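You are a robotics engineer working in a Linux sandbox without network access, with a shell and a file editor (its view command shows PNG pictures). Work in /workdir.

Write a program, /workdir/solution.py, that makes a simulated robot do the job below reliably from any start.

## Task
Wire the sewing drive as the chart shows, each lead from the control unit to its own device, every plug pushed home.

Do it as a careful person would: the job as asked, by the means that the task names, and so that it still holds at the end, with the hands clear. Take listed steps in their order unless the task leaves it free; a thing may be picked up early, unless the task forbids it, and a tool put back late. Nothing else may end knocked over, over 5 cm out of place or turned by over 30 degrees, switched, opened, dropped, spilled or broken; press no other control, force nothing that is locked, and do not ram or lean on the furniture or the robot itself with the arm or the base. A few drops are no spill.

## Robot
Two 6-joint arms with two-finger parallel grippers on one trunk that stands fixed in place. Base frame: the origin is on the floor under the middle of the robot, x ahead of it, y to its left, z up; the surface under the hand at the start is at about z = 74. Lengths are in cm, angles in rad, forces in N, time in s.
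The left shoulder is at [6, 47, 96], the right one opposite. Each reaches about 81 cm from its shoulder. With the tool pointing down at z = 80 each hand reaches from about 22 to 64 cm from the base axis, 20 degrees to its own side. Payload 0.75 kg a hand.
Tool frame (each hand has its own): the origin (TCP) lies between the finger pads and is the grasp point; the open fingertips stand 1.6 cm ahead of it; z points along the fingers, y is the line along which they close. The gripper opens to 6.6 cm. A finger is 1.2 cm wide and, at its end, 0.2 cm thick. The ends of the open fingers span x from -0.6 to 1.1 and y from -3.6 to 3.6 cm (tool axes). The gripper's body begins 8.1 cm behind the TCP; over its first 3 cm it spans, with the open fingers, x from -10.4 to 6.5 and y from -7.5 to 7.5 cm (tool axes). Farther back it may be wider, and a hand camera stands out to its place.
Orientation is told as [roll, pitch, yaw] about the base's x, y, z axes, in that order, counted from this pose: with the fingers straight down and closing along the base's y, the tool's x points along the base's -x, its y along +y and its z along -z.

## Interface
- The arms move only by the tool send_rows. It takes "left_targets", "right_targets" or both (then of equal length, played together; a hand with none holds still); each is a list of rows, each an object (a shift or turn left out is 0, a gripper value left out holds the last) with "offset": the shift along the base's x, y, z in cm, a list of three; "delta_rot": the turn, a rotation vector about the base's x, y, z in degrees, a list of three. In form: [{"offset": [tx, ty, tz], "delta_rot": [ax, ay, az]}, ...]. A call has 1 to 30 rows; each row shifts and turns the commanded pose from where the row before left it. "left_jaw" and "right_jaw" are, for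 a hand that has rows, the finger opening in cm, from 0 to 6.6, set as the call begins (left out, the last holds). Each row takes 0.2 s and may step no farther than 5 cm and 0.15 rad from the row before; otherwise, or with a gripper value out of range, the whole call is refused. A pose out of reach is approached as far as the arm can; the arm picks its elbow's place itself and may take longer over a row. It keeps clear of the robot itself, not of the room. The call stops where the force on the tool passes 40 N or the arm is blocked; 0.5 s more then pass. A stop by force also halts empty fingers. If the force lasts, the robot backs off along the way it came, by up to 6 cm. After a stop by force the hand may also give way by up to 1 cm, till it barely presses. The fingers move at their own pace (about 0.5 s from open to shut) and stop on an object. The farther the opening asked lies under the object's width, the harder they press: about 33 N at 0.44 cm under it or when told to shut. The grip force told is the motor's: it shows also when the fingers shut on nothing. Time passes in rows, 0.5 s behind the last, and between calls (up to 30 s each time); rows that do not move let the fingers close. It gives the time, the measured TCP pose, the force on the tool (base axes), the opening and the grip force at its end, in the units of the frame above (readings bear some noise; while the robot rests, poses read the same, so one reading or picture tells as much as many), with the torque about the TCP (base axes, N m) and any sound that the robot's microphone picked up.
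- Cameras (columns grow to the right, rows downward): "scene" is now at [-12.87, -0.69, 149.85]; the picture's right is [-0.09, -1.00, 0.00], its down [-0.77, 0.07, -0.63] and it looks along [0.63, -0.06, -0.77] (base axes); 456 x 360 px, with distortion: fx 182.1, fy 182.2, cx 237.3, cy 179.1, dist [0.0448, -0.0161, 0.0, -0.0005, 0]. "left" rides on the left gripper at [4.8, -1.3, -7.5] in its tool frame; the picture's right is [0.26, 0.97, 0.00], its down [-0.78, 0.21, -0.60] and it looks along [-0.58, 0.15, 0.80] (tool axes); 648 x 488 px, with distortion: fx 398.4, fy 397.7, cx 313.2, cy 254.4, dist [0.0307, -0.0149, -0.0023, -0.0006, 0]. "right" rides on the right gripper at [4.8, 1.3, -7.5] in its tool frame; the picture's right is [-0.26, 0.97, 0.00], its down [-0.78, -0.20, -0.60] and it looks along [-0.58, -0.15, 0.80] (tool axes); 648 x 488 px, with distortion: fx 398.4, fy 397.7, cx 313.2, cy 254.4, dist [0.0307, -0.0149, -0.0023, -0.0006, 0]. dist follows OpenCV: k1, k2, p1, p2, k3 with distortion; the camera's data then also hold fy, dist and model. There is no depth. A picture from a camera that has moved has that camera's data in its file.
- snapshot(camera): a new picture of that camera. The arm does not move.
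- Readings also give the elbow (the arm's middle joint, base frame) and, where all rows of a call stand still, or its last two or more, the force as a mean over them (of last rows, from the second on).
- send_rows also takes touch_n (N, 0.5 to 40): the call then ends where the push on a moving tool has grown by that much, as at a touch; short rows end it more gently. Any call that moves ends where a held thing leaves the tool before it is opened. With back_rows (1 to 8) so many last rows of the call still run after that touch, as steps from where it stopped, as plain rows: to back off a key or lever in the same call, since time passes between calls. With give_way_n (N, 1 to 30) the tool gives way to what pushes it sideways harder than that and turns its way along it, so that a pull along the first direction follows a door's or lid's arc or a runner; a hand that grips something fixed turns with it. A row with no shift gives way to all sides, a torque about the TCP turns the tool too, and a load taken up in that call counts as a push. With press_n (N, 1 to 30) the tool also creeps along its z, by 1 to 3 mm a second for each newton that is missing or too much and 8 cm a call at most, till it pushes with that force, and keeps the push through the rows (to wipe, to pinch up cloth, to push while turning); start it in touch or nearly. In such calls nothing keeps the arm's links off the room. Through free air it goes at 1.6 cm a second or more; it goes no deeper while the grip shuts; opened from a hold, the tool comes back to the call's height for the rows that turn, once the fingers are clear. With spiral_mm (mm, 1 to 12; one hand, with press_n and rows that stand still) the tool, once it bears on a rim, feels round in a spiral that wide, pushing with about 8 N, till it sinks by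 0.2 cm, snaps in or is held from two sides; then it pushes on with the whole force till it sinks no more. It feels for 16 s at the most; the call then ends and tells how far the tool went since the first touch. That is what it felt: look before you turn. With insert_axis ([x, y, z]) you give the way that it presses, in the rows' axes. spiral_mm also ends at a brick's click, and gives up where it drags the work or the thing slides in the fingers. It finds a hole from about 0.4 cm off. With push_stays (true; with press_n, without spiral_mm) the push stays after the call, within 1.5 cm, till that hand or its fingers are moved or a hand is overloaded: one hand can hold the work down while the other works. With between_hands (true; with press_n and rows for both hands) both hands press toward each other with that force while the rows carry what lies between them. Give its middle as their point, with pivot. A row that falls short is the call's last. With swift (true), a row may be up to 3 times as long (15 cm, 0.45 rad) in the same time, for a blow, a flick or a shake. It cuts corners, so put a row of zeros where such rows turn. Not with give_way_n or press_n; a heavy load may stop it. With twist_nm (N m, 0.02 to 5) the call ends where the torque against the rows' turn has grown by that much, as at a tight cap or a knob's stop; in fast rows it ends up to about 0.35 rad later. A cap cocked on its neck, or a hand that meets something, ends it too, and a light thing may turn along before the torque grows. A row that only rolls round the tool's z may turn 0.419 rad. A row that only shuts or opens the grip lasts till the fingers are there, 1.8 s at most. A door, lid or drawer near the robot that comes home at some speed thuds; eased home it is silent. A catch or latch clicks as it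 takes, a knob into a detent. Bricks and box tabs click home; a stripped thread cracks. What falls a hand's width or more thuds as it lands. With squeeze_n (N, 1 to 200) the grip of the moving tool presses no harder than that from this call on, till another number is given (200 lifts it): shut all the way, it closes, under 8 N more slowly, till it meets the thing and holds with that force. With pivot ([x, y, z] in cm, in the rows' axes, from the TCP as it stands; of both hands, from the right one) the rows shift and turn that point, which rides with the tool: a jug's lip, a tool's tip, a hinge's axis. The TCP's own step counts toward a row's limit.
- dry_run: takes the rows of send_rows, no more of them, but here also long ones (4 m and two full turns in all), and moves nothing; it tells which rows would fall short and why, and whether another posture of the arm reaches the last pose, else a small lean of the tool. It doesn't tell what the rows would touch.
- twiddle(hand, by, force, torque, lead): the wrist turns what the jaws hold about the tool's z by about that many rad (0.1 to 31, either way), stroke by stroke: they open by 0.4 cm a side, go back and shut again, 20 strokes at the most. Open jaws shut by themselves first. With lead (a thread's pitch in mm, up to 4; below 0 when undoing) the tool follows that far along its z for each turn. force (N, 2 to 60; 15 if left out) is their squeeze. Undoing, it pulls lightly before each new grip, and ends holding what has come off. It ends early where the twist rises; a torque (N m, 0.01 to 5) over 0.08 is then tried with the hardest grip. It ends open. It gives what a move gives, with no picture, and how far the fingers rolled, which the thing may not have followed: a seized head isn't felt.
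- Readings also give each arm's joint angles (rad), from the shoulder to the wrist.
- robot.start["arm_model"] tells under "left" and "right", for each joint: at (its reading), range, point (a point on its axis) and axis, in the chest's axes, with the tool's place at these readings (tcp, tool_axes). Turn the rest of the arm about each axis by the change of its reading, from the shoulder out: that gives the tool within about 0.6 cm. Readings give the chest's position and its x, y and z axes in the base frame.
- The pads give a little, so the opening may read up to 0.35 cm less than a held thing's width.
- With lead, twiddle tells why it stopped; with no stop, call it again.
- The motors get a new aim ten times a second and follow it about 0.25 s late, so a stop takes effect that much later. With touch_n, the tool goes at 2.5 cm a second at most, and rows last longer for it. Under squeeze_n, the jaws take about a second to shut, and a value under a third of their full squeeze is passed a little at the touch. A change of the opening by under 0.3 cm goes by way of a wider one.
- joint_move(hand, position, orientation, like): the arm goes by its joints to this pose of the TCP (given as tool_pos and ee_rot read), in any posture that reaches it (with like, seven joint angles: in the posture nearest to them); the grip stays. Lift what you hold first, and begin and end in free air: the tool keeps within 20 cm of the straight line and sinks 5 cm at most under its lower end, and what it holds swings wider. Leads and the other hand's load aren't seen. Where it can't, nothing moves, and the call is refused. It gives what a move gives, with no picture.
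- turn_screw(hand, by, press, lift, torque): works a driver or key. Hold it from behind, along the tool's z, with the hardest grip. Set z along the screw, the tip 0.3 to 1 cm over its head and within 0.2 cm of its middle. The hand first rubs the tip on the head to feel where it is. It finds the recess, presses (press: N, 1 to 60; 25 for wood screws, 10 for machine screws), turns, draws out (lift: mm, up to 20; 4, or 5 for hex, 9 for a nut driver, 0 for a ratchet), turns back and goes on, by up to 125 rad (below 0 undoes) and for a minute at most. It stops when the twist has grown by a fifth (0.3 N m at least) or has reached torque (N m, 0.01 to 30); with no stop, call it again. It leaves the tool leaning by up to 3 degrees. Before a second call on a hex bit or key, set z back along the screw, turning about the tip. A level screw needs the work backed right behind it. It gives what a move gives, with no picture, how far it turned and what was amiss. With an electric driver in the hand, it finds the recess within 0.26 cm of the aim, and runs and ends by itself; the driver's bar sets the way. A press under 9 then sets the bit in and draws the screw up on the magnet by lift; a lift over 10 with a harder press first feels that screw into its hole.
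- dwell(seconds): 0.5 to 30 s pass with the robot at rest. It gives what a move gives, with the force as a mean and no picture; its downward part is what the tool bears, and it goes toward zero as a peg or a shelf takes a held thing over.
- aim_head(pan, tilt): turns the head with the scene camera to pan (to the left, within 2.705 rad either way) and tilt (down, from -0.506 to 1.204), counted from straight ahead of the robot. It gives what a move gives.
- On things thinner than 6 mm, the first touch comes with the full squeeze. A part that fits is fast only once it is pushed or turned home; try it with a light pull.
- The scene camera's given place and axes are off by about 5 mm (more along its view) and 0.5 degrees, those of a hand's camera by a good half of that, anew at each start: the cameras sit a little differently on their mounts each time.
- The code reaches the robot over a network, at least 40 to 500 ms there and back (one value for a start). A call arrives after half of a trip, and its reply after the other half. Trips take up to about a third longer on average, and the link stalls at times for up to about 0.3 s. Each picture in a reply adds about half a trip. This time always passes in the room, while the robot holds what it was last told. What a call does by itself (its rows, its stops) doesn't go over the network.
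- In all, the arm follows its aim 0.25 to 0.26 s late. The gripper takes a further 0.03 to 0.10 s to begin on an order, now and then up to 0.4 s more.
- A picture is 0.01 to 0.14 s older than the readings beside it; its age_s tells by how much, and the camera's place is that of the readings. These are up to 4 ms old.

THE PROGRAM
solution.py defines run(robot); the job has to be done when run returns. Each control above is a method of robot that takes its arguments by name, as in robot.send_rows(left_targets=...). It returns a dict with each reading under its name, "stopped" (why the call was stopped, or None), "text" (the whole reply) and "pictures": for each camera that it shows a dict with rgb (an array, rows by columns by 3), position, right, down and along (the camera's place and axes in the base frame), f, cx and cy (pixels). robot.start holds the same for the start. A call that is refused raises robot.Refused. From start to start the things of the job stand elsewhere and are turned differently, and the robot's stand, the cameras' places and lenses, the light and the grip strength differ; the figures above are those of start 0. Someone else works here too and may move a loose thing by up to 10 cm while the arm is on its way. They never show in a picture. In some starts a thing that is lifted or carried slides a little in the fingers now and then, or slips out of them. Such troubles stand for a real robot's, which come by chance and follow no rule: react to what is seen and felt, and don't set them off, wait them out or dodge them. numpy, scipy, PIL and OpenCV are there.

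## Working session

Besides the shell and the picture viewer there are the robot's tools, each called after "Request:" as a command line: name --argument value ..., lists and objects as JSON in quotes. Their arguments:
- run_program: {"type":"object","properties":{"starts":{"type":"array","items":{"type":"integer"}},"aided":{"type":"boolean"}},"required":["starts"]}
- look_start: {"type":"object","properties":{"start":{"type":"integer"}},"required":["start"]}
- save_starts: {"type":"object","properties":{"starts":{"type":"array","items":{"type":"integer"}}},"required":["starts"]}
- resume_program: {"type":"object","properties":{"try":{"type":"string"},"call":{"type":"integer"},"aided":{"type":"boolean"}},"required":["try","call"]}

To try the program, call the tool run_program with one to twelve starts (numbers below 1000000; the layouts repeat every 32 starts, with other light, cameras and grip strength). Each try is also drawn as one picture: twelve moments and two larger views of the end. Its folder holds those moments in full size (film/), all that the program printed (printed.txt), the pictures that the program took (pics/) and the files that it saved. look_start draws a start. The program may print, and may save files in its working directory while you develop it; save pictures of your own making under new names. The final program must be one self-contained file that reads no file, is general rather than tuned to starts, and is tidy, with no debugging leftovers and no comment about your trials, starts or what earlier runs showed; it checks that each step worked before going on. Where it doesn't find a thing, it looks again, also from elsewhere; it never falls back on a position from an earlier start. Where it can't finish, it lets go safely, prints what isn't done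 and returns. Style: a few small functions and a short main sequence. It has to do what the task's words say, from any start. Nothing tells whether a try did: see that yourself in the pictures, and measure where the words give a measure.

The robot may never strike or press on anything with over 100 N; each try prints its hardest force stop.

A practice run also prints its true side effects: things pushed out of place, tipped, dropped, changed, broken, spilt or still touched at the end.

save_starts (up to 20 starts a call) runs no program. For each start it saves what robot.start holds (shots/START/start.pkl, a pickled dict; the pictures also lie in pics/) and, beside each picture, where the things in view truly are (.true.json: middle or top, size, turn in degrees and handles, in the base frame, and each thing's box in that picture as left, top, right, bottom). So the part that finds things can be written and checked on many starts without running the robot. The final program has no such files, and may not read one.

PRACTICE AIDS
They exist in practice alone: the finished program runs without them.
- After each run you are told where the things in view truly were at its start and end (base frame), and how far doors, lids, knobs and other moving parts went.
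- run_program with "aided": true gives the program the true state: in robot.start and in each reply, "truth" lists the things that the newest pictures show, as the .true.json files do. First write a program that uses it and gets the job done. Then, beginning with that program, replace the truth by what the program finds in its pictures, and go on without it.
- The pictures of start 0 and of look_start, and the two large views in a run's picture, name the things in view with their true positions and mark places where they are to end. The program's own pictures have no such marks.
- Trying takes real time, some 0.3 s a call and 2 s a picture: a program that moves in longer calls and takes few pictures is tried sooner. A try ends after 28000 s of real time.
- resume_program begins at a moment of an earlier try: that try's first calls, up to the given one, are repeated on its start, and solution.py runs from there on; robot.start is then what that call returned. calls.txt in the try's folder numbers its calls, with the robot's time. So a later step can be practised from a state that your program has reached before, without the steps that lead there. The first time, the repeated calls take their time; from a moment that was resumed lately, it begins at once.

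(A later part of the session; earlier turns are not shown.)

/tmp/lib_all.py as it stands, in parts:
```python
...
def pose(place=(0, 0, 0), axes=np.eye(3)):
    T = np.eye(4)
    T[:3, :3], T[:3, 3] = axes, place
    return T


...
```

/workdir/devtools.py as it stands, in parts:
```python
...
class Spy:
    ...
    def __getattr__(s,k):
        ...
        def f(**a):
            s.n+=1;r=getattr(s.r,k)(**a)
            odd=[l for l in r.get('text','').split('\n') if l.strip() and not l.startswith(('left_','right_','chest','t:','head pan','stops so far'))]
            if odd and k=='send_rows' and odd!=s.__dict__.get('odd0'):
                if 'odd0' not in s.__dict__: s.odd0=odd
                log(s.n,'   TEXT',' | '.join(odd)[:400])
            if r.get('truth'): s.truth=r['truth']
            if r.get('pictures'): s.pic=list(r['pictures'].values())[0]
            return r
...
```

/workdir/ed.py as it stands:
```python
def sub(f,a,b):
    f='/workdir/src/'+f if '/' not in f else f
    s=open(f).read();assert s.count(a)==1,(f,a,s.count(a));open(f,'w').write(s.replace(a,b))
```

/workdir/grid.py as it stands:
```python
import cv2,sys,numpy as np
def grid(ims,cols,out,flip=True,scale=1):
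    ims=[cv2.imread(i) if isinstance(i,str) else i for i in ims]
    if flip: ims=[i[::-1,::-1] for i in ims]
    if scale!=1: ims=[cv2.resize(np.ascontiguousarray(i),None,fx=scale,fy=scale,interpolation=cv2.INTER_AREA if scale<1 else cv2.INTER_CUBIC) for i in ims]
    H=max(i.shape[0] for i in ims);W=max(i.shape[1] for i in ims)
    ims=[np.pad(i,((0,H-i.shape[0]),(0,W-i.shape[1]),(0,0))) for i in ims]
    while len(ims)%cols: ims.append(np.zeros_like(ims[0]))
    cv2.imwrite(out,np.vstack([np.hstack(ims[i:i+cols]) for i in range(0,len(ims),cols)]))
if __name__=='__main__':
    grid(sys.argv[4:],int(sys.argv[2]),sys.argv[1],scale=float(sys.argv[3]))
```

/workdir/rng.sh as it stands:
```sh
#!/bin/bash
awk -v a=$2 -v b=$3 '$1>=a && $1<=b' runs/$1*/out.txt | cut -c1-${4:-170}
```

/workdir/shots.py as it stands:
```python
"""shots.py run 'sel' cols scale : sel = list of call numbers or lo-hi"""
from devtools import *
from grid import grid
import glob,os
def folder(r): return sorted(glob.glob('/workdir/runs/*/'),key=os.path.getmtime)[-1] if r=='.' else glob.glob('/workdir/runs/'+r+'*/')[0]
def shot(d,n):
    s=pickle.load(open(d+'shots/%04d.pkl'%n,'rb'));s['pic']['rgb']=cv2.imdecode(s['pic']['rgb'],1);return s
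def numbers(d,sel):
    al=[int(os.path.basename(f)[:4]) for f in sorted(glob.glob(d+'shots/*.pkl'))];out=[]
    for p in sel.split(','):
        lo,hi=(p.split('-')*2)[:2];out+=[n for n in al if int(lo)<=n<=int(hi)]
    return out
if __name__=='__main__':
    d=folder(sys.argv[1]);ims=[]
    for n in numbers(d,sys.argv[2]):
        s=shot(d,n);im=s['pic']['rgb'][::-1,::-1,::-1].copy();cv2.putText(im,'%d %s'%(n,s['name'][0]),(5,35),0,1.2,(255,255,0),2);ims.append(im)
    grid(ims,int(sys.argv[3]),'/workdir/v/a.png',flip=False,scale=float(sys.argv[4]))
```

```bash
cd /workdir; for s in 3; do echo == $s; grep -E "JOB|TROUBLE|HOME|route|Trace|Error|PEEK|hoist|TEXT" runs/019_start$s/out.txt | cut -c1-200; done
```

```text
== 3
1    TEXT right joints allow a turn about the tool's z of: [2.793, -3.142]
2    TEXT left joints allow a turn about the tool's z of: [3.665, -2.443]
4    TEXT left joints allow a turn about the tool's z of: [4.014, -1.92]
6    TEXT left joints allow a turn about the tool's z of: [3.665, -2.443]
8    TEXT left joints allow a turn about the tool's z of: [4.538, -1.396]
10    TEXT left joints allow a turn about the tool's z of: [3.316, -2.793]
12    TEXT left joints allow a turn about the tool's z of: [2.269, -3.665]
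14    TEXT left joints allow a turn about the tool's z of: [3.142, -2.793]
15    TEXT right joints allow a turn about the tool's z of: [2.443, -3.665]
17    TEXT right joints allow a turn about the tool's z of: [1.92, -4.014]
19    TEXT right joints allow a turn about the tool's z of: [2.443, -3.491]
21    TEXT right joints allow a turn about the tool's z of: [1.396, -4.538]
25    TEXT right joints allow a turn about the tool's z of: [3.84, -2.269]
29    TEXT right joints allow a turn about the tool's z of: [2.443, -3.491]
31    TEXT right joints allow a turn about the tool's z of: [2.269, -3.665]
33    TEXT right joints allow a turn about the tool's z of: [2.967, -3.142]
34    TEXT left joints allow a turn about the tool's z of: [3.84, -2.269]
36    TEXT left joints allow a turn about the tool's z of: [3.491, -2.443]
38    TEXT left joints allow a turn about the tool's z of: [3.142, -2.967]
40    TEXT left joints allow a turn about the tool's z of: [3.142, -2.967]
41    TEXT right joints allow a turn about the tool's z of: [2.443, -3.665]
43    TEXT right joints allow a turn about the tool's z of: [2.618, -3.316]
45    TEXT right joints allow a turn about the tool's z of: [2.094, -3.84]
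47    TEXT right joints allow a turn about the tool's z of: [1.92, -4.189]
49    TEXT right joints allow a turn about the tool's z of: [2.443, -3.491]
51    TEXT right joints allow a turn about the tool's z of: [2.094, -3.84]
52 JOB left blue cost 15.2 grasp 4.1 -0.10 pitch 28  lean 0.0   from (-7.9 18.9 0.7 yaw -109) spot (-9.0 -6.0 0.7 yaw -59) to None
53    TEXT right joints allow a turn about the tool's z of: [2.967, -3.142]
54    TEXT left joints allow a turn about the tool's z of: [1.222, -4.887]
56    TEXT left joints allow a turn about the tool's z of: [1.047, -4.887]
57    TEXT left joints allow a turn about the tool's z of: [1.047, -4.887]
58    TEXT left joints allow a turn about the tool's z of: [1.047, -4.887]
59    TEXT left joints allow a turn about the tool's z of: [1.047, -4.887]
60    TEXT left joints allow a turn about the tool's z of: [1.047, -4.887]
61    TEXT left joints allow a turn about the tool's z of: [1.222, -4.712] | stopped in row 9 (left hand): the held thing left the tool; the commanded pose is now the measured one
61 TROUBLE the left arm fell short: stopped in row 9 (left hand): the held thing left the tool; the commanded pose is now the measured one
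62    TEXT left joints allow a turn about the tool's z of: [1.222, -4.712]
63    TEXT left joints allow a turn about the tool's z of: [1.222, -4.712]
64    TEXT left joints allow a turn about the tool's z of: [1.222, -4.712]
65    TEXT left joints allow a turn about the tool's z of: [1.222, -4.712]
66    TEXT left joints allow a turn about the tool's z of: [3.665, -2.443]
68    TEXT left joints allow a turn about the tool's z of: [3.142, -2.793]
69    TEXT right joints allow a turn about the tool's z of: [2.269, -3.665]
70 JOB left blue cost 13.5 grasp 2.4 -0.55 pitch 20  lean 0.0   from (-8.2 18.5 0.7 yaw -109) spot (-10.5 -4.0 0.7 yaw -59) to None
71    TEXT right joints allow a turn about the tool's z of: [2.967, -3.142]
72    TEXT left joints allow a turn about the tool's z of: [1.222, -4.712]
74    TEXT left joints allow a turn about the tool's z of: [1.222, -4.712]
75    TEXT left joints allow a turn about the tool's z of: [1.222, -4.712]
76    TEXT left joints allow a turn about the tool's z of: [1.222, -4.712]
77    TEXT left joints allow a turn about the tool's z of: [1.222, -4.712]
78    TEXT left joints allow a turn about the tool's z of: [1.222, -4.712]
79    TEXT left joints allow a turn about the tool's z of: [2.443, -3.665]
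80    TEXT left joints allow a turn about the tool's z of: [2.967, -3.142]
81    TEXT left joints allow a turn about the tool's z of: [2.793, -3.142]
82    TEXT left joints allow a turn about the tool's z of: [2.793, -3.142]
83    TEXT left joints allow a turn about the tool's z of: [2.793, -3.142]
84    TEXT left joints allow a turn about the tool's z of: [3.142, -2.967]
85    TEXT right joints allow a turn about the tool's z of: [2.269, -3.665]
88 JOB right blue cost 3.0 grasp 0.3 -0.10 pitch 10  lean -0.0   from (-10.9 -4.6 0.7 yaw 80) spot (-13.0 -40.0 0.7 yaw -101) to -20.00
89    TEXT right joints allow a turn about the tool's z of: [3.665, -2.269]
90 TROUBLE the blue plug points the other way
91    TEXT right joints allow a turn about the tool's z of: [3.665, -2.269]
92    TEXT right joints allow a turn about the tool's z of: [3.665, -2.269]
93    TEXT right joints allow a turn about the tool's z of: [3.665, -2.269]
94    TEXT right joints allow a turn about the tool's z of: [3.665, -2.269]
95    TEXT right joints allow a turn about the tool's z of: [2.269, -3.665]
98 JOB right blue cost 11.5 grasp 8.9 -0.55 pitch 0  lean 0.0 crossed  from (-10.9 -4.6 0.7 yaw -97) spot (-13.0 -40.0 0.7 yaw -101) to -20.00
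99    TEXT right joints allow a turn about the tool's z of: [0.524, -5.585]
101    TEXT right joints allow a turn about the tool's z of: [0.524, -5.585]
102    TEXT right joints allow a turn about the tool's z of: [0.524, -5.585]
103    TEXT right joints allow a turn about the tool's z of: [0.524, -5.585]
104    TEXT right joints allow a turn about the tool's z of: [0.524, -5.585]
105    TEXT right joints allow a turn about the tool's z of: [0.524, -5.585]
106    TEXT right joints allow a turn about the tool's z of: [0.349, -5.585]
106 hoist ['(-11.0 -1.1 50.7 yaw -101) pitch 80', '(-13.4 -42.0 50.2 yaw -101) pitch 50', '(-10.3 -26.5 31.5 yaw -101) pitch 20'] [0.55 0.25 0.65]
107    TEXT right joints allow a turn about the tool's z of: [2.443, -3.665]
108    TEXT right joints allow a turn about the tool's z of: [4.189, -1.745]
109 PEEK up [14.  9.  5.] b(-8.2 3.5 4.2 y-105 t8) b(-9.9 -0.2 51.6 y78 t175)
110    TEXT right joints allow a turn about the tool's z of: [4.363, -1.571]
111 PEEK on [-9.  4. -9.] b(-14.5 -41.8 3.1 y-108 t4) b(-13.0 -40.5 50.1 y79 t147)
112    TEXT right joints allow a turn about the tool's z of: [4.363, -1.571]
113 PEEK on [10. -3.  7.] b(-12.1 -42.4 3.2 y-107 t5) b(-13.4 -40.8 50.2 y79 t145)
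114    TEXT right joints allow a turn about the tool's z of: [4.189, -1.92]
115 PEEK on [-0. -1.  4.] b(-14.3 -41.9 0.7 y-110 t90) b(-10.3 -26.4 30.4 y80 t115)
116    TEXT right joints allow a turn about the tool's z of: [2.443, -3.491]
118    TEXT right joints allow a turn about the tool's z of: [2.443, -3.491]
119    TEXT right joints allow a turn about the tool's z of: [2.443, -3.491]
121    TEXT right joints allow a turn about the tool's z of: [2.443, -3.491]
122    TEXT right joints allow a turn about the tool's z of: [2.443, -3.491]
123    TEXT right joints allow a turn about the tool's z of: [2.443, -3.491]
124    TEXT right joints allow a turn about the tool's z of: [2.443, -3.491]
125    TEXT right joints allow a turn about the tool's z of: [2.618, -3.491]
126    TEXT right joints allow a turn about the tool's z of: [2.618, -3.491]
127    TEXT right joints allow a turn about the tool's z of: [2.618, -3.491]
128    TEXT right joints allow a turn about the tool's z of: [2.618, -3.491]
129    TEXT right joints allow a turn about the tool's z of: [2.618, -3.491]
130    TEXT right joints allow a turn about the tool's z of: [2.618, -3.491]
131    TEXT right joints allow a turn about the tool's z of: [2.618, -3.491]
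132    TEXT right joints allow a turn about the tool's z of: [2.618, -3.491]
133    TEXT right joints allow a turn about the tool's z of: [2.618, -3.491]
134    TEXT right joints allow a turn about the tool's z of: [2.618, -3.491]
135    TEXT right joints allow a turn about the tool's z of: [2.618, -3.491]
136    TEXT right joints allow a turn about the tool's z of: [2.618, -3.491] | heard: snap
137    TEXT right joints allow a turn about the tool's z of: [2.618, -3.491]
138    TEXT right joints allow a turn about the tool's z of: [2.618, -3.491]
139    TEXT right joints allow a turn about the tool's z of: [2.443, -3.491]
141 HOME blue -20.00 PEEK done [ 1.  1. -7.] b(-16.8 -42.9 0.7 y93 t90) b(-1.4 -20.0 3.2 y0 t91)
143 JOB right blue cost 2.4 grasp 0.4 -0.10 pitch 40  lean 0.0   from (-16.8 -42.7 0.7 yaw -90) spot False to 0.00
144    TEXT right joints allow a turn about the tool's z of: [0.349, -5.585]
146    TEXT right joints allow a turn about the tool's z of: [0.349, -5.585]
147    TEXT right joints allow a turn about the tool's z of: [0.349, -5.585]
148    TEXT right joints allow a turn about the tool's z of: [0.349, -5.585]
149    TEXT right joints allow a turn about the tool's z of: [0.349, -5.585]
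150    TEXT right joints allow a turn about the tool's z of: [0.349, -5.585]
151    TEXT right joints allow a turn about the tool's z of: [1.047, -4.887]
152    TEXT right joints allow a turn about the tool's z of: [1.396, -4.538]
154    TEXT right joints allow a turn about the tool's z of: [1.396, -4.538]
155    TEXT right joints allow a turn about the tool's z of: [1.571, -4.538]
157    TEXT right joints allow a turn about the tool's z of: [1.571, -4.363]
158    TEXT right joints allow a turn about the tool's z of: [1.571, -4.363]
159    TEXT right joints allow a turn about the tool's z of: [1.571, -4.363]
160    TEXT right joints allow a turn about the tool's z of: [1.571, -4.363]
161    TEXT right joints allow a turn about the tool's z of: [1.571, -4.363]
162    TEXT right joints allow a turn about the tool's z of: [1.571, -4.363]
163    TEXT right joints allow a turn about the tool's z of: [1.571, -4.363]
164    TEXT right joints allow a turn about the tool's z of: [1.571, -4.363]
165    TEXT right joints allow a turn about the tool's z of: [1.745, -4.363]
166    TEXT right joints allow a turn about the tool's z of: [1.745, -4.363]
167    TEXT right joints allow a turn about the tool's z of: [1.745, -4.363]
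168    TEXT right joints allow a turn about the tool's z of: [1.745, -4.363]
169    TEXT right joints allow a turn about the tool's z of: [1.745, -4.363]
170    TEXT right joints allow a turn about the tool's z of: [1.745, -4.363]
171    TEXT right joints allow a turn about the tool's z of: [1.745, -4.363]
172    TEXT right joints allow a turn about the tool's z of: [1.745, -4.363]
173    TEXT right joints allow a turn about the tool's z of: [1.745, -4.363]
174    TEXT right joints allow a turn about the tool's z of: [1.745, -4.363]
175    TEXT right joints allow a turn about the tool's z of: [1.745, -4.363] | heard: snap
176    TEXT right joints allow a turn about the tool's z of: [1.745, -4.363]
177    TEXT right joints allow a turn about the tool's z of: [1.745, -4.363]
178    TEXT right joints allow a turn about the tool's z of: [1.745, -4.363]
180 HOME blue 0.00 PEEK done [ 9. 12. -7.] b(-1.4 0.0 3.2 y-180 t90) b(-1.4 -20.0 3.2 y0 t91)
181    TEXT right joints allow a turn about the tool's z of: [2.443, -3.665]
183    TEXT right joints allow a turn about the tool's z of: [2.967, -3.142]
184    TEXT left joints allow a turn about the tool's z of: [3.84, -2.269]
185 JOB right red cost 15.9 grasp 4.9 -0.10 pitch 28  lean -0.0   from (-20.1 -19.5 0.7 yaw 100) spot (-13.5 8.0 0.7 yaw 59) to None
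186    TEXT left joints allow a turn about the tool's z of: [3.142, -2.793]
187    TEXT right joints allow a turn about the tool's z of: [5.061, -1.047]
189    TEXT right joints allow a turn about the tool's z of: [5.061, -1.047]
190    TEXT right joints allow a turn about the tool's z of: [5.061, -0.873]
191    TEXT right joints allow a turn about the tool's z of: [5.061, -0.873]
192    TEXT right joints allow a turn about the tool's z of: [5.236, -0.873]
193    TEXT right joints allow a turn about the tool's z of: [5.236, -0.873]
194    TEXT right joints allow a turn about the tool's z of: [3.84, -2.094]
195    TEXT right joints allow a turn about the tool's z of: [3.142, -2.793]
196    TEXT right joints allow a turn about the tool's z of: [3.142, -2.793]
197    TEXT right joints allow a turn about the tool's z of: [3.142, -2.793]
198    TEXT right joints allow a turn about the tool's z of: [3.316, -2.793]
199    TEXT right joints allow a turn about the tool's z of: [2.967, -3.142]
200    TEXT left joints allow a turn about the tool's z of: [3.84, -2.094]
201 JOB left red cost 11.1 grasp 0.9 -0.10 pitch 20  lean -0.0  side from (-14.4 9.2 1.0 yaw 50) spot (-12.0 12.0 0.7 yaw 59) to None
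202    TEXT left joints allow a turn about the tool's z of: [4.887, -1.047]
204    TEXT left joints allow a turn about the tool's z of: [4.887, -1.047]
205    TEXT left joints allow a turn about the tool's z of: [5.061, -1.047]
206    TEXT left joints allow a turn about the tool's z of: [5.061, -1.047]
207    TEXT left joints allow a turn about the tool's z of: [5.061, -1.047]
208    TEXT left joints allow a turn about the tool's z of: [5.061, -1.047]
209    TEXT left joints allow a turn about the tool's z of: [2.967, -2.967]
210    TEXT left joints allow a turn about the tool's z of: [0.524, -5.585]
211    TEXT left joints allow a turn about the tool's z of: [0.175, -5.76]
212    TEXT left joints allow a turn about the tool's z of: [0.349, -5.76]
213    TEXT left joints allow a turn about the tool's z of: [0.349, -5.76]
214    TEXT left joints allow a turn about the tool's z of: [0.175, -5.76]
215    TEXT left joints allow a turn about the tool's z of: [2.443, -3.491]
216    TEXT left joints allow a turn about the tool's z of: [3.84, -2.094]
218    TEXT left joints allow a turn about the tool's z of: [3.142, -2.793]
219 JOB left red cost 3.9 grasp 1.1 -0.10 pitch 10  lean 0.0   from (-11.2 15.2 0.7 yaw -109) spot (-19.0 48.0 0.7 yaw 111) to 22.50
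220    TEXT left joints allow a turn about the tool's z of: [1.571, -4.363]
222    TEXT left joints allow a turn about the tool's z of: [1.745, -4.189]
223    TEXT left joints allow a turn about the tool's z of: [1.745, -4.363]
224    TEXT left joints allow a turn about the tool's z of: [1.745, -4.363]
225    TEXT left joints allow a turn about the tool's z of: [1.745, -4.363]
226    TEXT left joints allow a turn about the tool's z of: [1.745, -4.363]
227    TEXT left joints allow a turn about the tool's z of: [1.745, -4.363]
228    TEXT left joints allow a turn about the tool's z of: [1.745, -4.363]
229    TEXT left joints allow a turn about the tool's z of: [1.745, -4.363]
230    TEXT left joints allow a turn about the tool's z of: [1.745, -4.189]
231    TEXT left joints allow a turn about the tool's z of: [3.665, -2.269]
233    TEXT left joints allow a turn about the tool's z of: [2.967, -2.967]
< truncated lines 190-296 >
...allow a turn about the tool's z of: [2.967, -3.142]
367    TEXT right joints allow a turn about the tool's z of: [2.967, -3.142]
368    TEXT left joints allow a turn about the tool's z of: [3.665, -2.269]
370    TEXT left joints allow a turn about the tool's z of: [4.189, -1.745]
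372    TEXT left joints allow a turn about the tool's z of: [3.491, -2.443]
374    TEXT left joints allow a turn about the tool's z of: [4.014, -1.92]
375 JOB left red cost 18.6 grasp 14.9 -0.10 pitch 20  lean 0.0   from (-12.0 14.4 0.7 yaw -120) spot (-19.0 48.0 0.7 yaw 111) to 22.50
376    TEXT left joints allow a turn about the tool's z of: [1.571, -4.363]
377    TEXT left joints allow a turn about the tool's z of: [1.222, -4.712]
379    TEXT left joints allow a turn about the tool's z of: [1.222, -4.712]
380    TEXT left joints allow a turn about the tool's z of: [1.222, -4.712]
381    TEXT left joints allow a turn about the tool's z of: [1.222, -4.712]
382    TEXT left joints allow a turn about the tool's z of: [1.222, -4.712]
383    TEXT left joints allow a turn about the tool's z of: [1.222, -4.712]
384    TEXT left joints allow a turn about the tool's z of: [1.222, -4.712]
385    TEXT left joints allow a turn about the tool's z of: [1.222, -4.712]
386    TEXT left joints allow a turn about the tool's z of: [1.222, -4.712]
387    TEXT left joints allow a turn about the tool's z of: [1.222, -4.712]
388    TEXT left joints allow a turn about the tool's z of: [3.665, -2.269]
390    TEXT left joints allow a turn about the tool's z of: [3.665, -2.269]
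392    TEXT left joints allow a turn about the tool's z of: [3.491, -2.443]
394    TEXT left joints allow a turn about the tool's z of: [3.142, -2.967]
395    TEXT right joints allow a turn about the tool's z of: [2.269, -3.84]
397    TEXT right joints allow a turn about the tool's z of: [2.967, -3.142]
398    TEXT left joints allow a turn about the tool's z of: [3.142, -2.793]
400    TEXT left joints allow a turn about the tool's z of: [3.142, -2.967]
401    TEXT right joints allow a turn about the tool's z of: [2.443, -3.491]
405    TEXT right joints allow a turn about the tool's z of: [2.967, -3.142]
406    TEXT left joints allow a turn about the tool's z of: [3.665, -2.269]
408    TEXT left joints allow a turn about the tool's z of: [4.189, -1.745]
410    TEXT left joints allow a turn about the tool's z of: [3.491, -2.443]
412    TEXT left joints allow a turn about the tool's z of: [4.014, -1.92]
413 JOB left red cost 18.6 grasp 14.8 -0.10 pitch 20  lean 0.0   from (-12.6 14.1 0.7 yaw -120) spot (-19.0 48.0 0.7 yaw 111) to 22.50
414    TEXT left joints allow a turn about the tool's z of: [1.571, -4.363]
415    TEXT left joints allow a turn about the tool's z of: [1.222, -4.712]
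417    TEXT left joints allow a turn about the tool's z of: [1.222, -4.712]
418    TEXT left joints allow a turn about the tool's z of: [1.222, -4.712]
419    TEXT left joints allow a turn about the tool's z of: [1.222, -4.712]
420    TEXT left joints allow a turn about the tool's z of: [1.222, -4.712]
421    TEXT left joints allow a turn about the tool's z of: [1.222, -4.712]
422    TEXT left joints allow a turn about the tool's z of: [1.222, -4.712]
423    TEXT left joints allow a turn about the tool's z of: [1.222, -4.712]
424    TEXT left joints allow a turn about the tool's z of: [1.222, -4.712]
425    TEXT left joints allow a turn about the tool's z of: [1.222, -4.712]
426    TEXT left joints allow a turn about the tool's z of: [3.665, -2.269]
428    TEXT left joints allow a turn about the tool's z of: [3.665, -2.269]
430    TEXT left joints allow a turn about the tool's z of: [3.491, -2.443]
432    TEXT left joints allow a turn about the tool's z of: [3.142, -2.967]
433    TEXT right joints allow a turn about the tool's z of: [2.269, -3.84]
435    TEXT right joints allow a turn about the tool's z of: [2.967, -3.142]
436    TEXT left joints allow a turn about the tool's z of: [3.142, -2.793]
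438    TEXT left joints allow a turn about the tool's z of: [3.142, -2.967]
439    TEXT right joints allow a turn about the tool's z of: [2.443, -3.491]
443    TEXT right joints allow a turn about the tool's z of: [2.967, -3.142]
444    TEXT left joints allow a turn about the tool's z of: [3.665, -2.269]
446    TEXT left joints allow a turn about the tool's z of: [4.189, -1.745]
448    TEXT left joints allow a turn about the tool's z of: [3.491, -2.443]
450    TEXT left joints allow a turn about the tool's z of: [4.014, -1.92]
451 JOB left red cost 18.6 grasp 14.9 -0.10 pitch 20  lean 0.0   from (-12.4 14.0 0.7 yaw -120) spot (-19.0 48.0 0.7 yaw 111) to 22.50
452    TEXT left joints allow a turn about the tool's z of: [1.571, -4.363]
453    TEXT left joints allow a turn about the tool's z of: [1.222, -4.712]
455    TEXT left joints allow a turn about the tool's z of: [1.222, -4.712]
456    TEXT left joints allow a turn about the tool's z of: [1.222, -4.712]
457    TEXT left joints allow a turn about the tool's z of: [1.222, -4.712]
458    TEXT left joints allow a turn about the tool's z of: [1.222, -4.712]
459    TEXT left joints allow a turn about the tool's z of: [1.222, -4.712]
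460    TEXT left joints allow a turn about the tool's z of: [1.222, -4.712]
461    TEXT left joints allow a turn about the tool's z of: [1.222, -4.712]
462    TEXT left joints allow a turn about the tool's z of: [1.222, -4.712]
463    TEXT left joints allow a turn about the tool's z of: [1.222, -4.712]
464    TEXT left joints allow a turn about the tool's z of: [3.665, -2.269]
466    TEXT left joints allow a turn about the tool's z of: [3.665, -2.269]
468    TEXT left joints allow a turn about the tool's z of: [3.491, -2.443]
470    TEXT left joints allow a turn about the tool's z of: [3.142, -2.967]
471    TEXT right joints allow a turn about the tool's z of: [2.269, -3.84]
473    TEXT right joints allow a turn about the tool's z of: [2.967, -3.142]
474    TEXT left joints allow a turn about the tool's z of: [3.142, -2.793]
476    TEXT left joints allow a turn about the tool's z of: [3.142, -2.967]
477    TEXT right joints allow a turn about the tool's z of: [2.443, -3.491]
479    TEXT right joints allow a turn about the tool's z of: [2.967, -3.142]
481    TEXT right joints allow a turn about the tool's z of: [2.967, -3.142]
482    TEXT left joints allow a turn about the tool's z of: [3.665, -2.269]
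484    TEXT left joints allow a turn about the tool's z of: [4.189, -1.745]
486    TEXT left joints allow a turn about the tool's z of: [3.491, -2.443]
488    TEXT left joints allow a turn about the tool's z of: [4.014, -1.92]
489 JOB left red cost 18.7 grasp 14.9 -0.10 pitch 20  lean 0.0   from (-12.6 14.0 0.7 yaw -120) spot (-19.0 48.0 0.7 yaw 111) to 22.50
490    TEXT left joints allow a turn about the tool's z of: [1.571, -4.363]
491    TEXT left joints allow a turn about the tool's z of: [1.222, -4.712]
493    TEXT left joints allow a turn about the tool's z of: [1.222, -4.712]
494    TEXT left joints allow a turn about the tool's z of: [1.222, -4.712]
495    TEXT left joints allow a turn about the tool's z of: [1.222, -4.712]
496    TEXT left joints allow a turn about the tool's z of: [1.222, -4.712]
497    TEXT left joints allow a turn about the tool's z of: [1.222, -4.712]
498    TEXT left joints allow a turn about the tool's z of: [1.222, -4.712]
499    TEXT left joints allow a turn about the tool's z of: [1.222, -4.712]
500    TEXT left joints allow a turn about the tool's z of: [1.222, -4.712]
501    TEXT left joints allow a turn about the tool's z of: [1.222, -4.712]
502    TEXT left joints allow a turn about the tool's z of: [3.665, -2.269]
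504    TEXT left joints allow a turn about the tool's z of: [3.665, -2.269]
506    TEXT left joints allow a turn about the tool's z of: [3.491, -2.443]
508    TEXT left joints allow a turn about the tool's z of: [3.142, -2.967]
509    TEXT right joints allow a turn about the tool's z of: [2.269, -3.84]
511    TEXT right joints allow a turn about the tool's z of: [2.967, -3.142]
512    TEXT left joints allow a turn about the tool's z of: [3.142, -2.793]
514    TEXT left joints allow a turn about the tool's z of: [3.142, -2.967]
515    TEXT right joints allow a turn about the tool's z of: [2.443, -3.491]
519    TEXT right joints allow a turn about the tool's z of: [2.967, -3.142]
520    TEXT left joints allow a turn about the tool's z of: [3.665, -2.269]
522    TEXT left joints allow a turn about the tool's z of: [4.189, -1.745]
524    TEXT left joints allow a turn about the tool's z of: [3.491, -2.443]
526    TEXT left joints allow a turn about the tool's z of: [4.014, -1.92]
527 JOB right yellow cost 19.3 grasp 5.9 -0.10 pitch 20 back lean 0.0   from (-6.4 -33.6 0.8 yaw -100) spot (-12.0 2.0 0.8 yaw -59) to None
528    TEXT left joints allow a turn about the tool's z of: [3.142, -2.967]
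529    TEXT right joints allow a turn about the tool's z of: [4.712, -1.396]
531    TEXT right joints allow a turn about the tool's z of: [4.712, -1.222]
532    TEXT right joints allow a turn about the tool's z of: [4.712, -1.222]
533    TEXT right joints allow a turn about the tool's z of: [4.712, -1.222]
534    TEXT right joints allow a turn about the tool's z of: [4.887, -1.222]
535    TEXT right joints allow a turn about the tool's z of: [4.887, -1.222]
536    TEXT right joints allow a turn about the tool's z of: [4.363, -1.571]
537    TEXT right joints allow a turn about the tool's z of: [4.363, -1.571]
538    TEXT right joints allow a turn about the tool's z of: [4.538, -1.571]
539    TEXT right joints allow a turn about the tool's z of: [4.363, -1.571]
540    TEXT right joints allow a turn about the tool's z of: [4.363, -1.571]
541    TEXT right joints allow a turn about the tool's z of: [4.363, -1.571]
542    TEXT right joints allow a turn about the tool's z of: [1.92, -4.014]
543 JOB left yellow cost 4.0 grasp 2.0 -0.10 pitch 20  lean 0.0   from (-10.5 5.0 0.8 yaw -19) spot (-10.0 8.0 0.8 yaw -91) to 37.00
544    TEXT right joints allow a turn about the tool's z of: [2.967, -3.142]
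545    TEXT left joints allow a turn about the tool's z of: [3.84, -2.269]
547    TEXT left joints allow a turn about the tool's z of: [3.665, -2.269]
548    TEXT left joints allow a turn about the tool's z of: [3.665, -2.269]
549    TEXT left joints allow a turn about the tool's z of: [3.665, -2.269]
550    TEXT left joints allow a turn about the tool's z of: [3.665, -2.269]
551    TEXT left joints allow a turn about the tool's z of: [3.665, -2.269]
551 hoist ['(-9.8 4.4 50.4 yaw 151) pitch 80', '(-9.0 1.4 50.4 yaw 151) pitch 80', '(-5.8 13.9 30.0 yaw 151) pitch 19'] [0.43 0.4  0.37]
552    TEXT left joints allow a turn about the tool's z of: [4.014, -1.92]
553 PEEK up [  6. -11.   2.] y(-8.0 3.0 51.3 y-77 t150) y(-5.8 -0.8 4.2 y119 t10)
554    TEXT left joints allow a turn about the tool's z of: [4.014, -1.92]
555 PEEK on [-4. 12. -6.] y(-7.5 0.4 51.2 y-77 t149) y(-8.8 -1.8 3.6 y101 t8)
556    TEXT left joints allow a turn about the tool's z of: [4.014, -1.92]
557 PEEK on [-5. 12. -6.] y(-7.4 0.5 51.3 y-77 t150) y(-8.8 -1.8 3.6 y101 t8)
558    TEXT left joints allow a turn about the tool's z of: [3.316, -2.793]
559 PEEK on [-5.  4. -0.] y(-4.4 13.5 29.4 y-28 t91) y(-8.8 -1.8 3.6 y101 t8)
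560    TEXT left joints allow a turn about the tool's z of: [3.84, -2.269]
561    TEXT left joints allow a turn about the tool's z of: [4.014, -1.92]
563    TEXT left joints allow a turn about the tool's z of: [4.189, -1.92]
564    TEXT left joints allow a turn about the tool's z of: [4.014, -1.92]
566    TEXT left joints allow a turn about the tool's z of: [4.014, -1.92]
567    TEXT left joints allow a turn about the tool's z of: [4.014, -1.92]
568    TEXT left joints allow a turn about the tool's z of: [4.014, -1.92]
569    TEXT left joints allow a turn about the tool's z of: [4.014, -1.92]
570    TEXT left joints allow a turn about the tool's z of: [4.014, -1.92]
571    TEXT left joints allow a turn about the tool's z of: [4.014, -1.92]
572    TEXT left joints allow a turn about the tool's z of: [4.014, -1.92]
573    TEXT left joints allow a turn about the tool's z of: [4.014, -1.92]
574    TEXT left joints allow a turn about the tool's z of: [4.014, -1.92]
575    TEXT left joints allow a turn about the tool's z of: [4.014, -1.92]
576    TEXT left joints allow a turn about the tool's z of: [4.014, -2.094]
577    TEXT left joints allow a turn about the tool's z of: [4.014, -2.094]
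578    TEXT left joints allow a turn about the tool's z of: [4.014, -2.094]
579    TEXT left joints allow a turn about the tool's z of: [4.014, -2.094]
580    TEXT left joints allow a turn about the tool's z of: [4.014, -2.094]
581    TEXT left joints allow a turn about the tool's z of: [4.014, -2.094]
582    TEXT left joints allow a turn about the tool's z of: [4.014, -2.094]
583    TEXT left joints allow a turn about the tool's z of: [4.014, -2.094]
584    TEXT left joints allow a turn about the tool's z of: [4.014, -2.094]
585    TEXT left joints allow a turn about the tool's z of: [4.014, -2.094]
586    TEXT left joints allow a turn about the tool's z of: [4.014, -2.094]
587    TEXT left joints allow a turn about the tool's z of: [4.014, -2.094]
588    TEXT left joints allow a turn about the tool's z of: [4.014, -2.094] | heard: snap
589    TEXT left joints allow a turn about the tool's z of: [4.014, -2.094]
590    TEXT left joints allow a turn about the tool's z of: [4.014, -2.094]
591    TEXT left joints allow a turn about the tool's z of: [3.84, -2.094]
593 HOME yellow 37.00 PEEK done [10. -5. -8.] y(-0.6 37.0 3.2 y0 t91) y(-10.8 -2.1 0.8 y97 t92)
594    TEXT left joints allow a turn about the tool's z of: [3.665, -2.269]
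596    TEXT left joints allow a turn about the tool's z of: [3.665, -2.269]
598    TEXT left joints allow a turn about the tool's z of: [3.142, -2.793]
599    TEXT right joints allow a turn about the tool's z of: [2.269, -3.84]
601    TEXT right joints allow a turn about the tool's z of: [2.967, -3.142]
602    TEXT left joints allow a turn about the tool's z of: [3.491, -2.443]
604    TEXT left joints allow a turn about the tool's z of: [3.142, -2.793]
605    TEXT right joints allow a turn about the tool's z of: [2.443, -3.491]
607    TEXT right joints allow a turn about the tool's z of: [2.967, -3.142]
608    TEXT left joints allow a turn about the tool's z of: [3.142, -2.967]
610    TEXT left joints allow a turn about the tool's z of: [3.142, -2.793]
613    TEXT right joints allow a turn about the tool's z of: [2.967, -3.142]
614    TEXT left joints allow a turn about the tool's z of: [3.665, -2.269]
616    TEXT left joints allow a turn about the tool's z of: [3.142, -2.967]
617 PEEK end None y(-0.6 37.0 3.2 y0 t91) y(-10.8 -2.1 0.8 y97 t92) r(-27.9 17.0 -25.3 y93 t3) r(-13.5 13.7 1.2 y-132 t90) b(-1.4 0.0 3.2 y-180 t90) g(-16.3 41.8 0.7 y105 t90) g(-12.6 42.8 0.7 y105 t9
```

```bash
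cd /workdir; python3 - <<'E'
from ed import sub
sub('/workdir/devtools.py',"'t:','head pan','stops so far'))","'t:','head pan','stops so far','heard: snap')) and 'joints allow' not in l")
sub('/workdir/devtools.py',"""            if odd and k=='send_rows' and odd!=s.__dict__.get('odd0'):
                if 'odd0' not in s.__dict__: s.odd0=odd
""","""            if odd and k=='send_rows':
""")
E
sed -i '/TEXT.*joints allow[^|]*$/d; /heard: snap$/d' runs/019*/out.txt
cat > ev.sh <<'E'
#!/bin/bash
for d in runs/$1*; do echo "== $d"; grep -E "${3:-JOB|TROUBLE|HOME|route|Trace|Error|TEXT}" $d/out.txt | sed -E 's/ lean -?0.0//; s/ +/ /g; s/ PEEK done \[[^]]*\]//; s/spot False //; s/ 0\.[78] yaw/ y/g; s/the (left|right) arm fell short/short/; s/; the commanded pose.*//' | cut -c1-${2:-150}; done
E
./ev.sh 019_start4 170 "JOB|TROUBLE|HOME|PEEK|hoist|TEXT"; ./rng.sh 019_start3 185 260 150 | grep -vE "look|CHECK" | cut -c1-200
```

```text
== runs/019_start4
56 JOB right red cost 19.5 grasp 11.3 -0.10 pitch 28 from (-7.0 -10.0 y 80) spot (-9.0 0.2 y 59) to None
71 JOB left red cost 8.0 grasp 7.8 -0.10 pitch 0 from (-13.2 -4.2 y 70) spot (-10.0 2.0 y -92) to 22.50
78 hoist ['(-13.1 -4.0 51.0 yaw 87) pitch 80', '(-10.2 -1.7 51.0 yaw 87) pitch 80', '(-9.7 7.9 31.7 yaw 87) pitch 19'] [0.44 0.37 0.44]
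81 PEEK up [ 14. -10. 6.] r(-12.8 -5.2 51.8 y-93 t172) r(-12.5 -8.9 5.2 y95 t9)
83 PEEK on [-13. 7. -8.] r(-10.0 -2.8 51.2 y-92 t170) r(-11.6 -8.7 4.8 y91 t12)
85 PEEK on [14. -9. 6.] r(-10.2 -2.7 50.9 y-92 t170) r(-11.5 -8.7 4.8 y91 t12)
87 PEEK on [ 1. -0. 4.] r(-10.1 7.2 30.9 y-92 t111) r(-11.5 -8.7 4.8 y91 t12)
111 HOME red 22.50 r(-1.7 22.5 3.2 y-1 t90) r(-11.5 -8.7 4.8 y91 t12)
113 JOB right red cost 13.5 grasp 6.1 0.90 pitch 20 back from (-11.1 -10.9 y 170) spot (-13.5 -5.8 y -90) to None
116 TROUBLE the red plug is no longer where it was seen
122 JOB left red cost 5.8 grasp 5.7 -0.10 pitch 20 crossed from (-7.5 -10.6 y -90) to 4.20
159 HOME red 4.20 r(-1.7 22.5 3.2 y1 t90) r(-1.6 4.2 3.2 y-1 t90)
166 JOB right white cost 7.2 grasp 4.9 -0.10 pitch 28 from (-19.6 0.5 y 59) spot (-10.0 -42.0 y -91) to -8.40
173 hoist ['(-16.9 2.1 50.2 yaw -91) pitch 80', '(-10.0 -41.8 47.7 yaw -91) pitch 35', '(-9.6 -27.5 29.6 yaw -91) pitch 19'] [0.17 0.29 0.69]
175 PEEK up [6. 8. 0.] w(-16.4 4.0 49.3 y88 t140) w(-18.0 0.7 3.4 y-94 t5)
177 PEEK on [-10. -0. -10.] w(-9.7 -40.7 47.3 y87 t100) w(-11.9 -49.8 4.1 y-96 t3)
179 PEEK on [15. 0. 12.] w(-9.9 -41.1 47.6 y87 t101) w(-9.3 -46.3 4.1 y-94 t5)
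181 PEEK on [1. 0. 5.] w(-10.1 -27.7 27.7 y90 t85) w(-11.9 -46.8 0.8 y-71 t90)
208 HOME white -8.40 w(-1.6 -8.3 3.2 y-2 t91) w(-10.7 -40.2 0.7 y-68 t90)
212 PEEK end None y(-10.5 -29.0 0.7 y76 t90) y(-7.1 -28.9 0.7 y100 t90) r(-1.7 22.5 3.2 y1 t90) r(-1.6 4.2 3.2 y-1 t90) b(-13.1 19.5 0.7 y-72 t90) b(-9.5 20.6 0.7 y-72 t9
185    plugs [('y', '(-2.5 -33.3 0.8 yaw -90)', 0.66), ('y', '(-6.4 -33.6 0.8 yaw -100)', 0.86), ('r', '(-20.1 -19.5 0.7 yaw 100)', 0.84), ('r', '(-24
185 JOB right red cost 15.9 grasp 4.9 -0.10 pitch 28  lean -0.0   from (-20.1 -19.5 0.7 yaw 100) spot (-13.5 8.0 0.7 yaw 59) to None
188 hover fit 0.80 [-0.09  0.16 -0.09 -0.16 -0.44 -2.29] vs truth [ 0.01  0.03 -0.09] pitch 0.2 yaw -0.3
188       ends 1.00 0.50
192 down [-0.22 -0.24 -0.09 -0.61  0.17  0.43]
193 width 1.89
201    plugs [('y', '(-6.4 -33.6 0.8 yaw -100)', 0.86), ('y', '(-2.5 -33.3 0.8 yaw -90)', 0.66), ('r', '(-14.4 9.2 1.0 yaw 50)', 0.78), ('r', '(-24.0 
201 JOB left red cost 11.1 grasp 0.9 -0.10 pitch 20  lean -0.0  side from (-14.4 9.2 1.0 yaw 50) spot (-12.0 12.0 0.7 yaw 59) to None
203 hover fit 0.90 [-0.08 -0.15 -0.    1.35 -0.42 -2.75] vs truth [-0.03  0.03 -0.  ] pitch -1.3 yaw -56.2
203       ends 0.70 0.40
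207 down [-0.12  0.2  -0.22  0.06 -0.08 -0.03]
208 width 1.31
219    plugs [('y', '(-6.4 -33.6 0.8 yaw -100)', 0.86), ('y', '(-2.5 -33.3 0.8 yaw -90)', 0.66), ('r', '(-11.2 15.2 0.7 yaw -109)', 0.74), ('r', '(-24
219 JOB left red cost 3.9 grasp 1.1 -0.10 pitch 10  lean 0.0   from (-11.2 15.2 0.7 yaw -109) spot (-19.0 48.0 0.7 yaw 111) to 22.50
221 propped 0.37 0.57
221 hover fit 0.57 [ -0.04  -0.63  -0.54  -1.64 -12.6    4.84] vs truth [ 0.39  0.18 -1.04] pitch 2.2 yaw 0.1
221       ends 1.00 1.00
225 down [ 0.08 -0.07  0.02  0.21  0.02 -0.19]
226 width 1.30
234    plugs [('y', '(-6.4 -33.6 0.8 yaw -100)', 0.86), ('y', '(-2.5 -33.3 0.8 yaw -90)', 0.66), ('r', '(-11.7 15.0 0.7 yaw -109)', 0.83), ('r', '(-24
234 JOB left red cost 7.9 grasp 5.1 -0.10 pitch 10  lean 0.0   from (-11.7 15.0 0.7 yaw -109) spot (-19.0 48.0 0.7 yaw 111) to 22.50
236 propped 0.28 0.42
236 hover fit 0.42 [  0.13  -0.67   0.23 -10.26 -12.68  -1.  ] vs truth [ 0.46  0.28 -0.27] pitch -5.1 yaw -0.7
236       ends 0.97 0.02
240 down [ 0.22 -0.15  0.18 -0.42 -0.29 -0.1 ]
241 width 1.32
249    plugs [('y', '(-6.4 -33.6 0.8 yaw -100)', 0.86), ('y', '(-2.5 -33.3 0.8 yaw -90)', 0.66), ('r', '(-11.8 14.7 0.7 yaw -109)', 0.88), ('r', '(-24
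249 JOB left red cost 7.9 grasp 5.1 -0.10 pitch 10  lean 0.0   from (-11.8 14.7 0.7 yaw -109) spot (-19.0 48.0 0.7 yaw 111) to 22.50
251 propped 0.30 0.41
251 hover fit 0.41 [ -0.01  -0.74   0.06 -14.37 -12.64  -2.27] vs truth [ 0.55  0.24 -0.44] pitch -8.7 yaw -0.6
251       ends 1.00 0.00
255 down [ 0.18 -0.16  0.22 -0.16 -0.61 -0.29]
256 width 1.33
```

```bash
cd /workdir; python3 shots.py 019_start3 200-236 3 0.7; ls runs/019_start3/shots | sed -n 30,50p | tr '\n' ' '
```

```text
0088.pkl 0090.pkl 0096.pkl 0098.pkl 0100.pkl 0117.pkl 0120.pkl 0140.pkl 0143.pkl 0145.pkl 0153.pkl 0156.pkl 0179.pkl 0182.pkl 0185.pkl 0188.pkl 0201.pkl 0203.pkl 0217.pkl 0219.pkl 0221.pkl 
```

View /workdir/v/a.png

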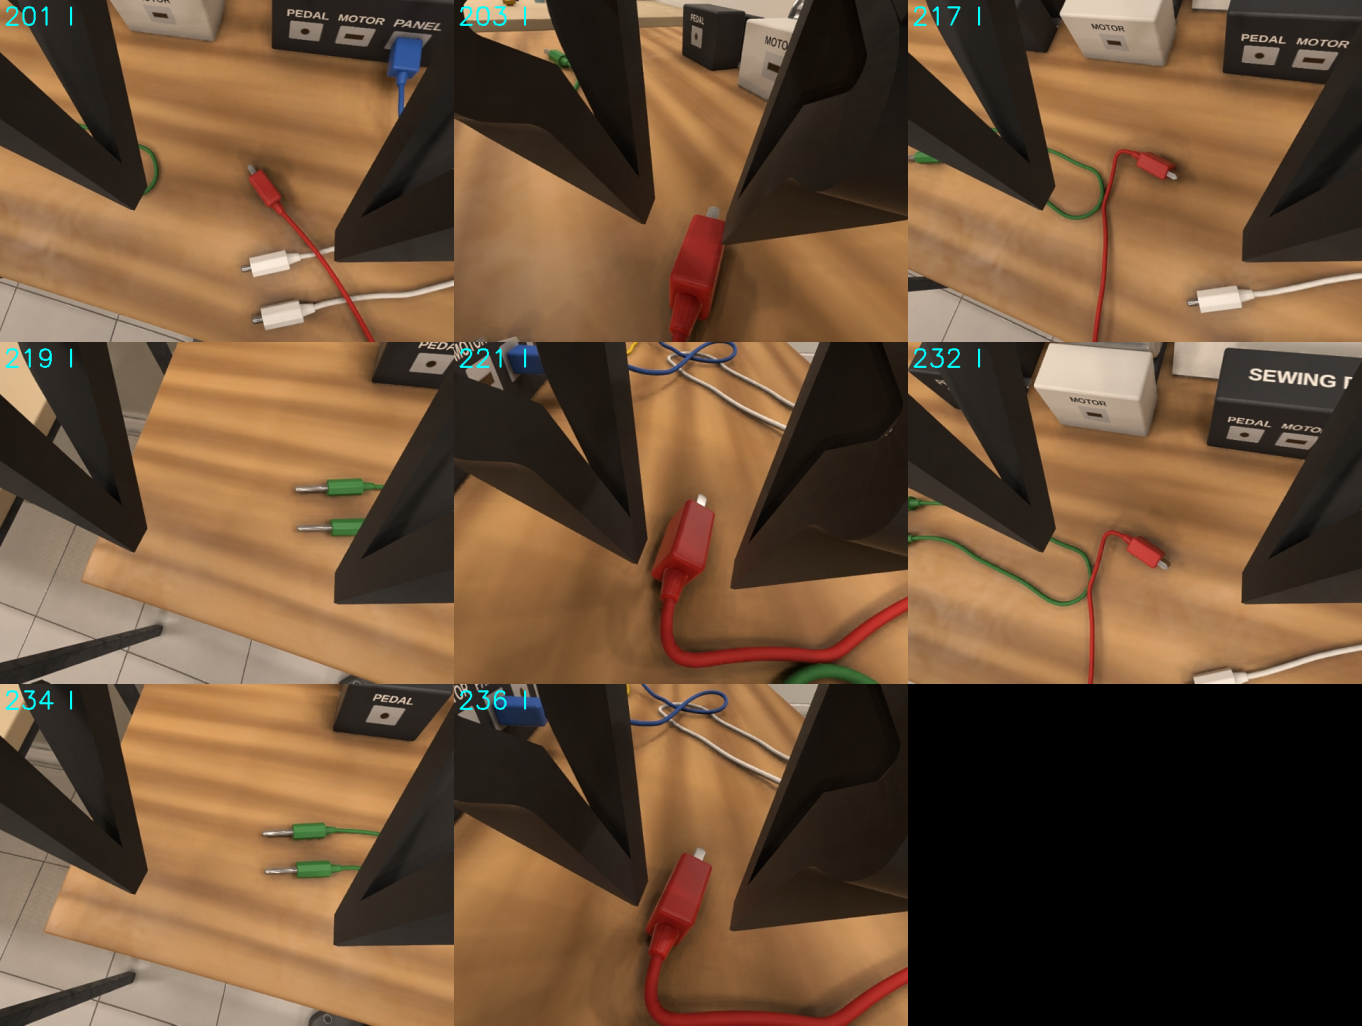

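```bash
cd /workdir; python3 shots.py 019_start4 110-123 3 0.6; python3 - <<'E'
import cv2,glob,numpy as np
a=cv2.imread('/workdir/v/a.png')
p=[cv2.resize(cv2.imread(f)[90:300,90:370],(388,291),interpolation=cv2.INTER_CUBIC) for f in sorted(glob.glob('/workdir/runs/019_start4/peeks/*'))[2:5]]
p=np.hstack(p);w=max(a.shape[1],p.shape[1])
cv2.imwrite('/workdir/v/a.png',np.vstack([np.pad(x,((0,0),(0,w-x.shape[1]),(0,0))) for x in (p,a)]))
E
```

```text
(no output)
```

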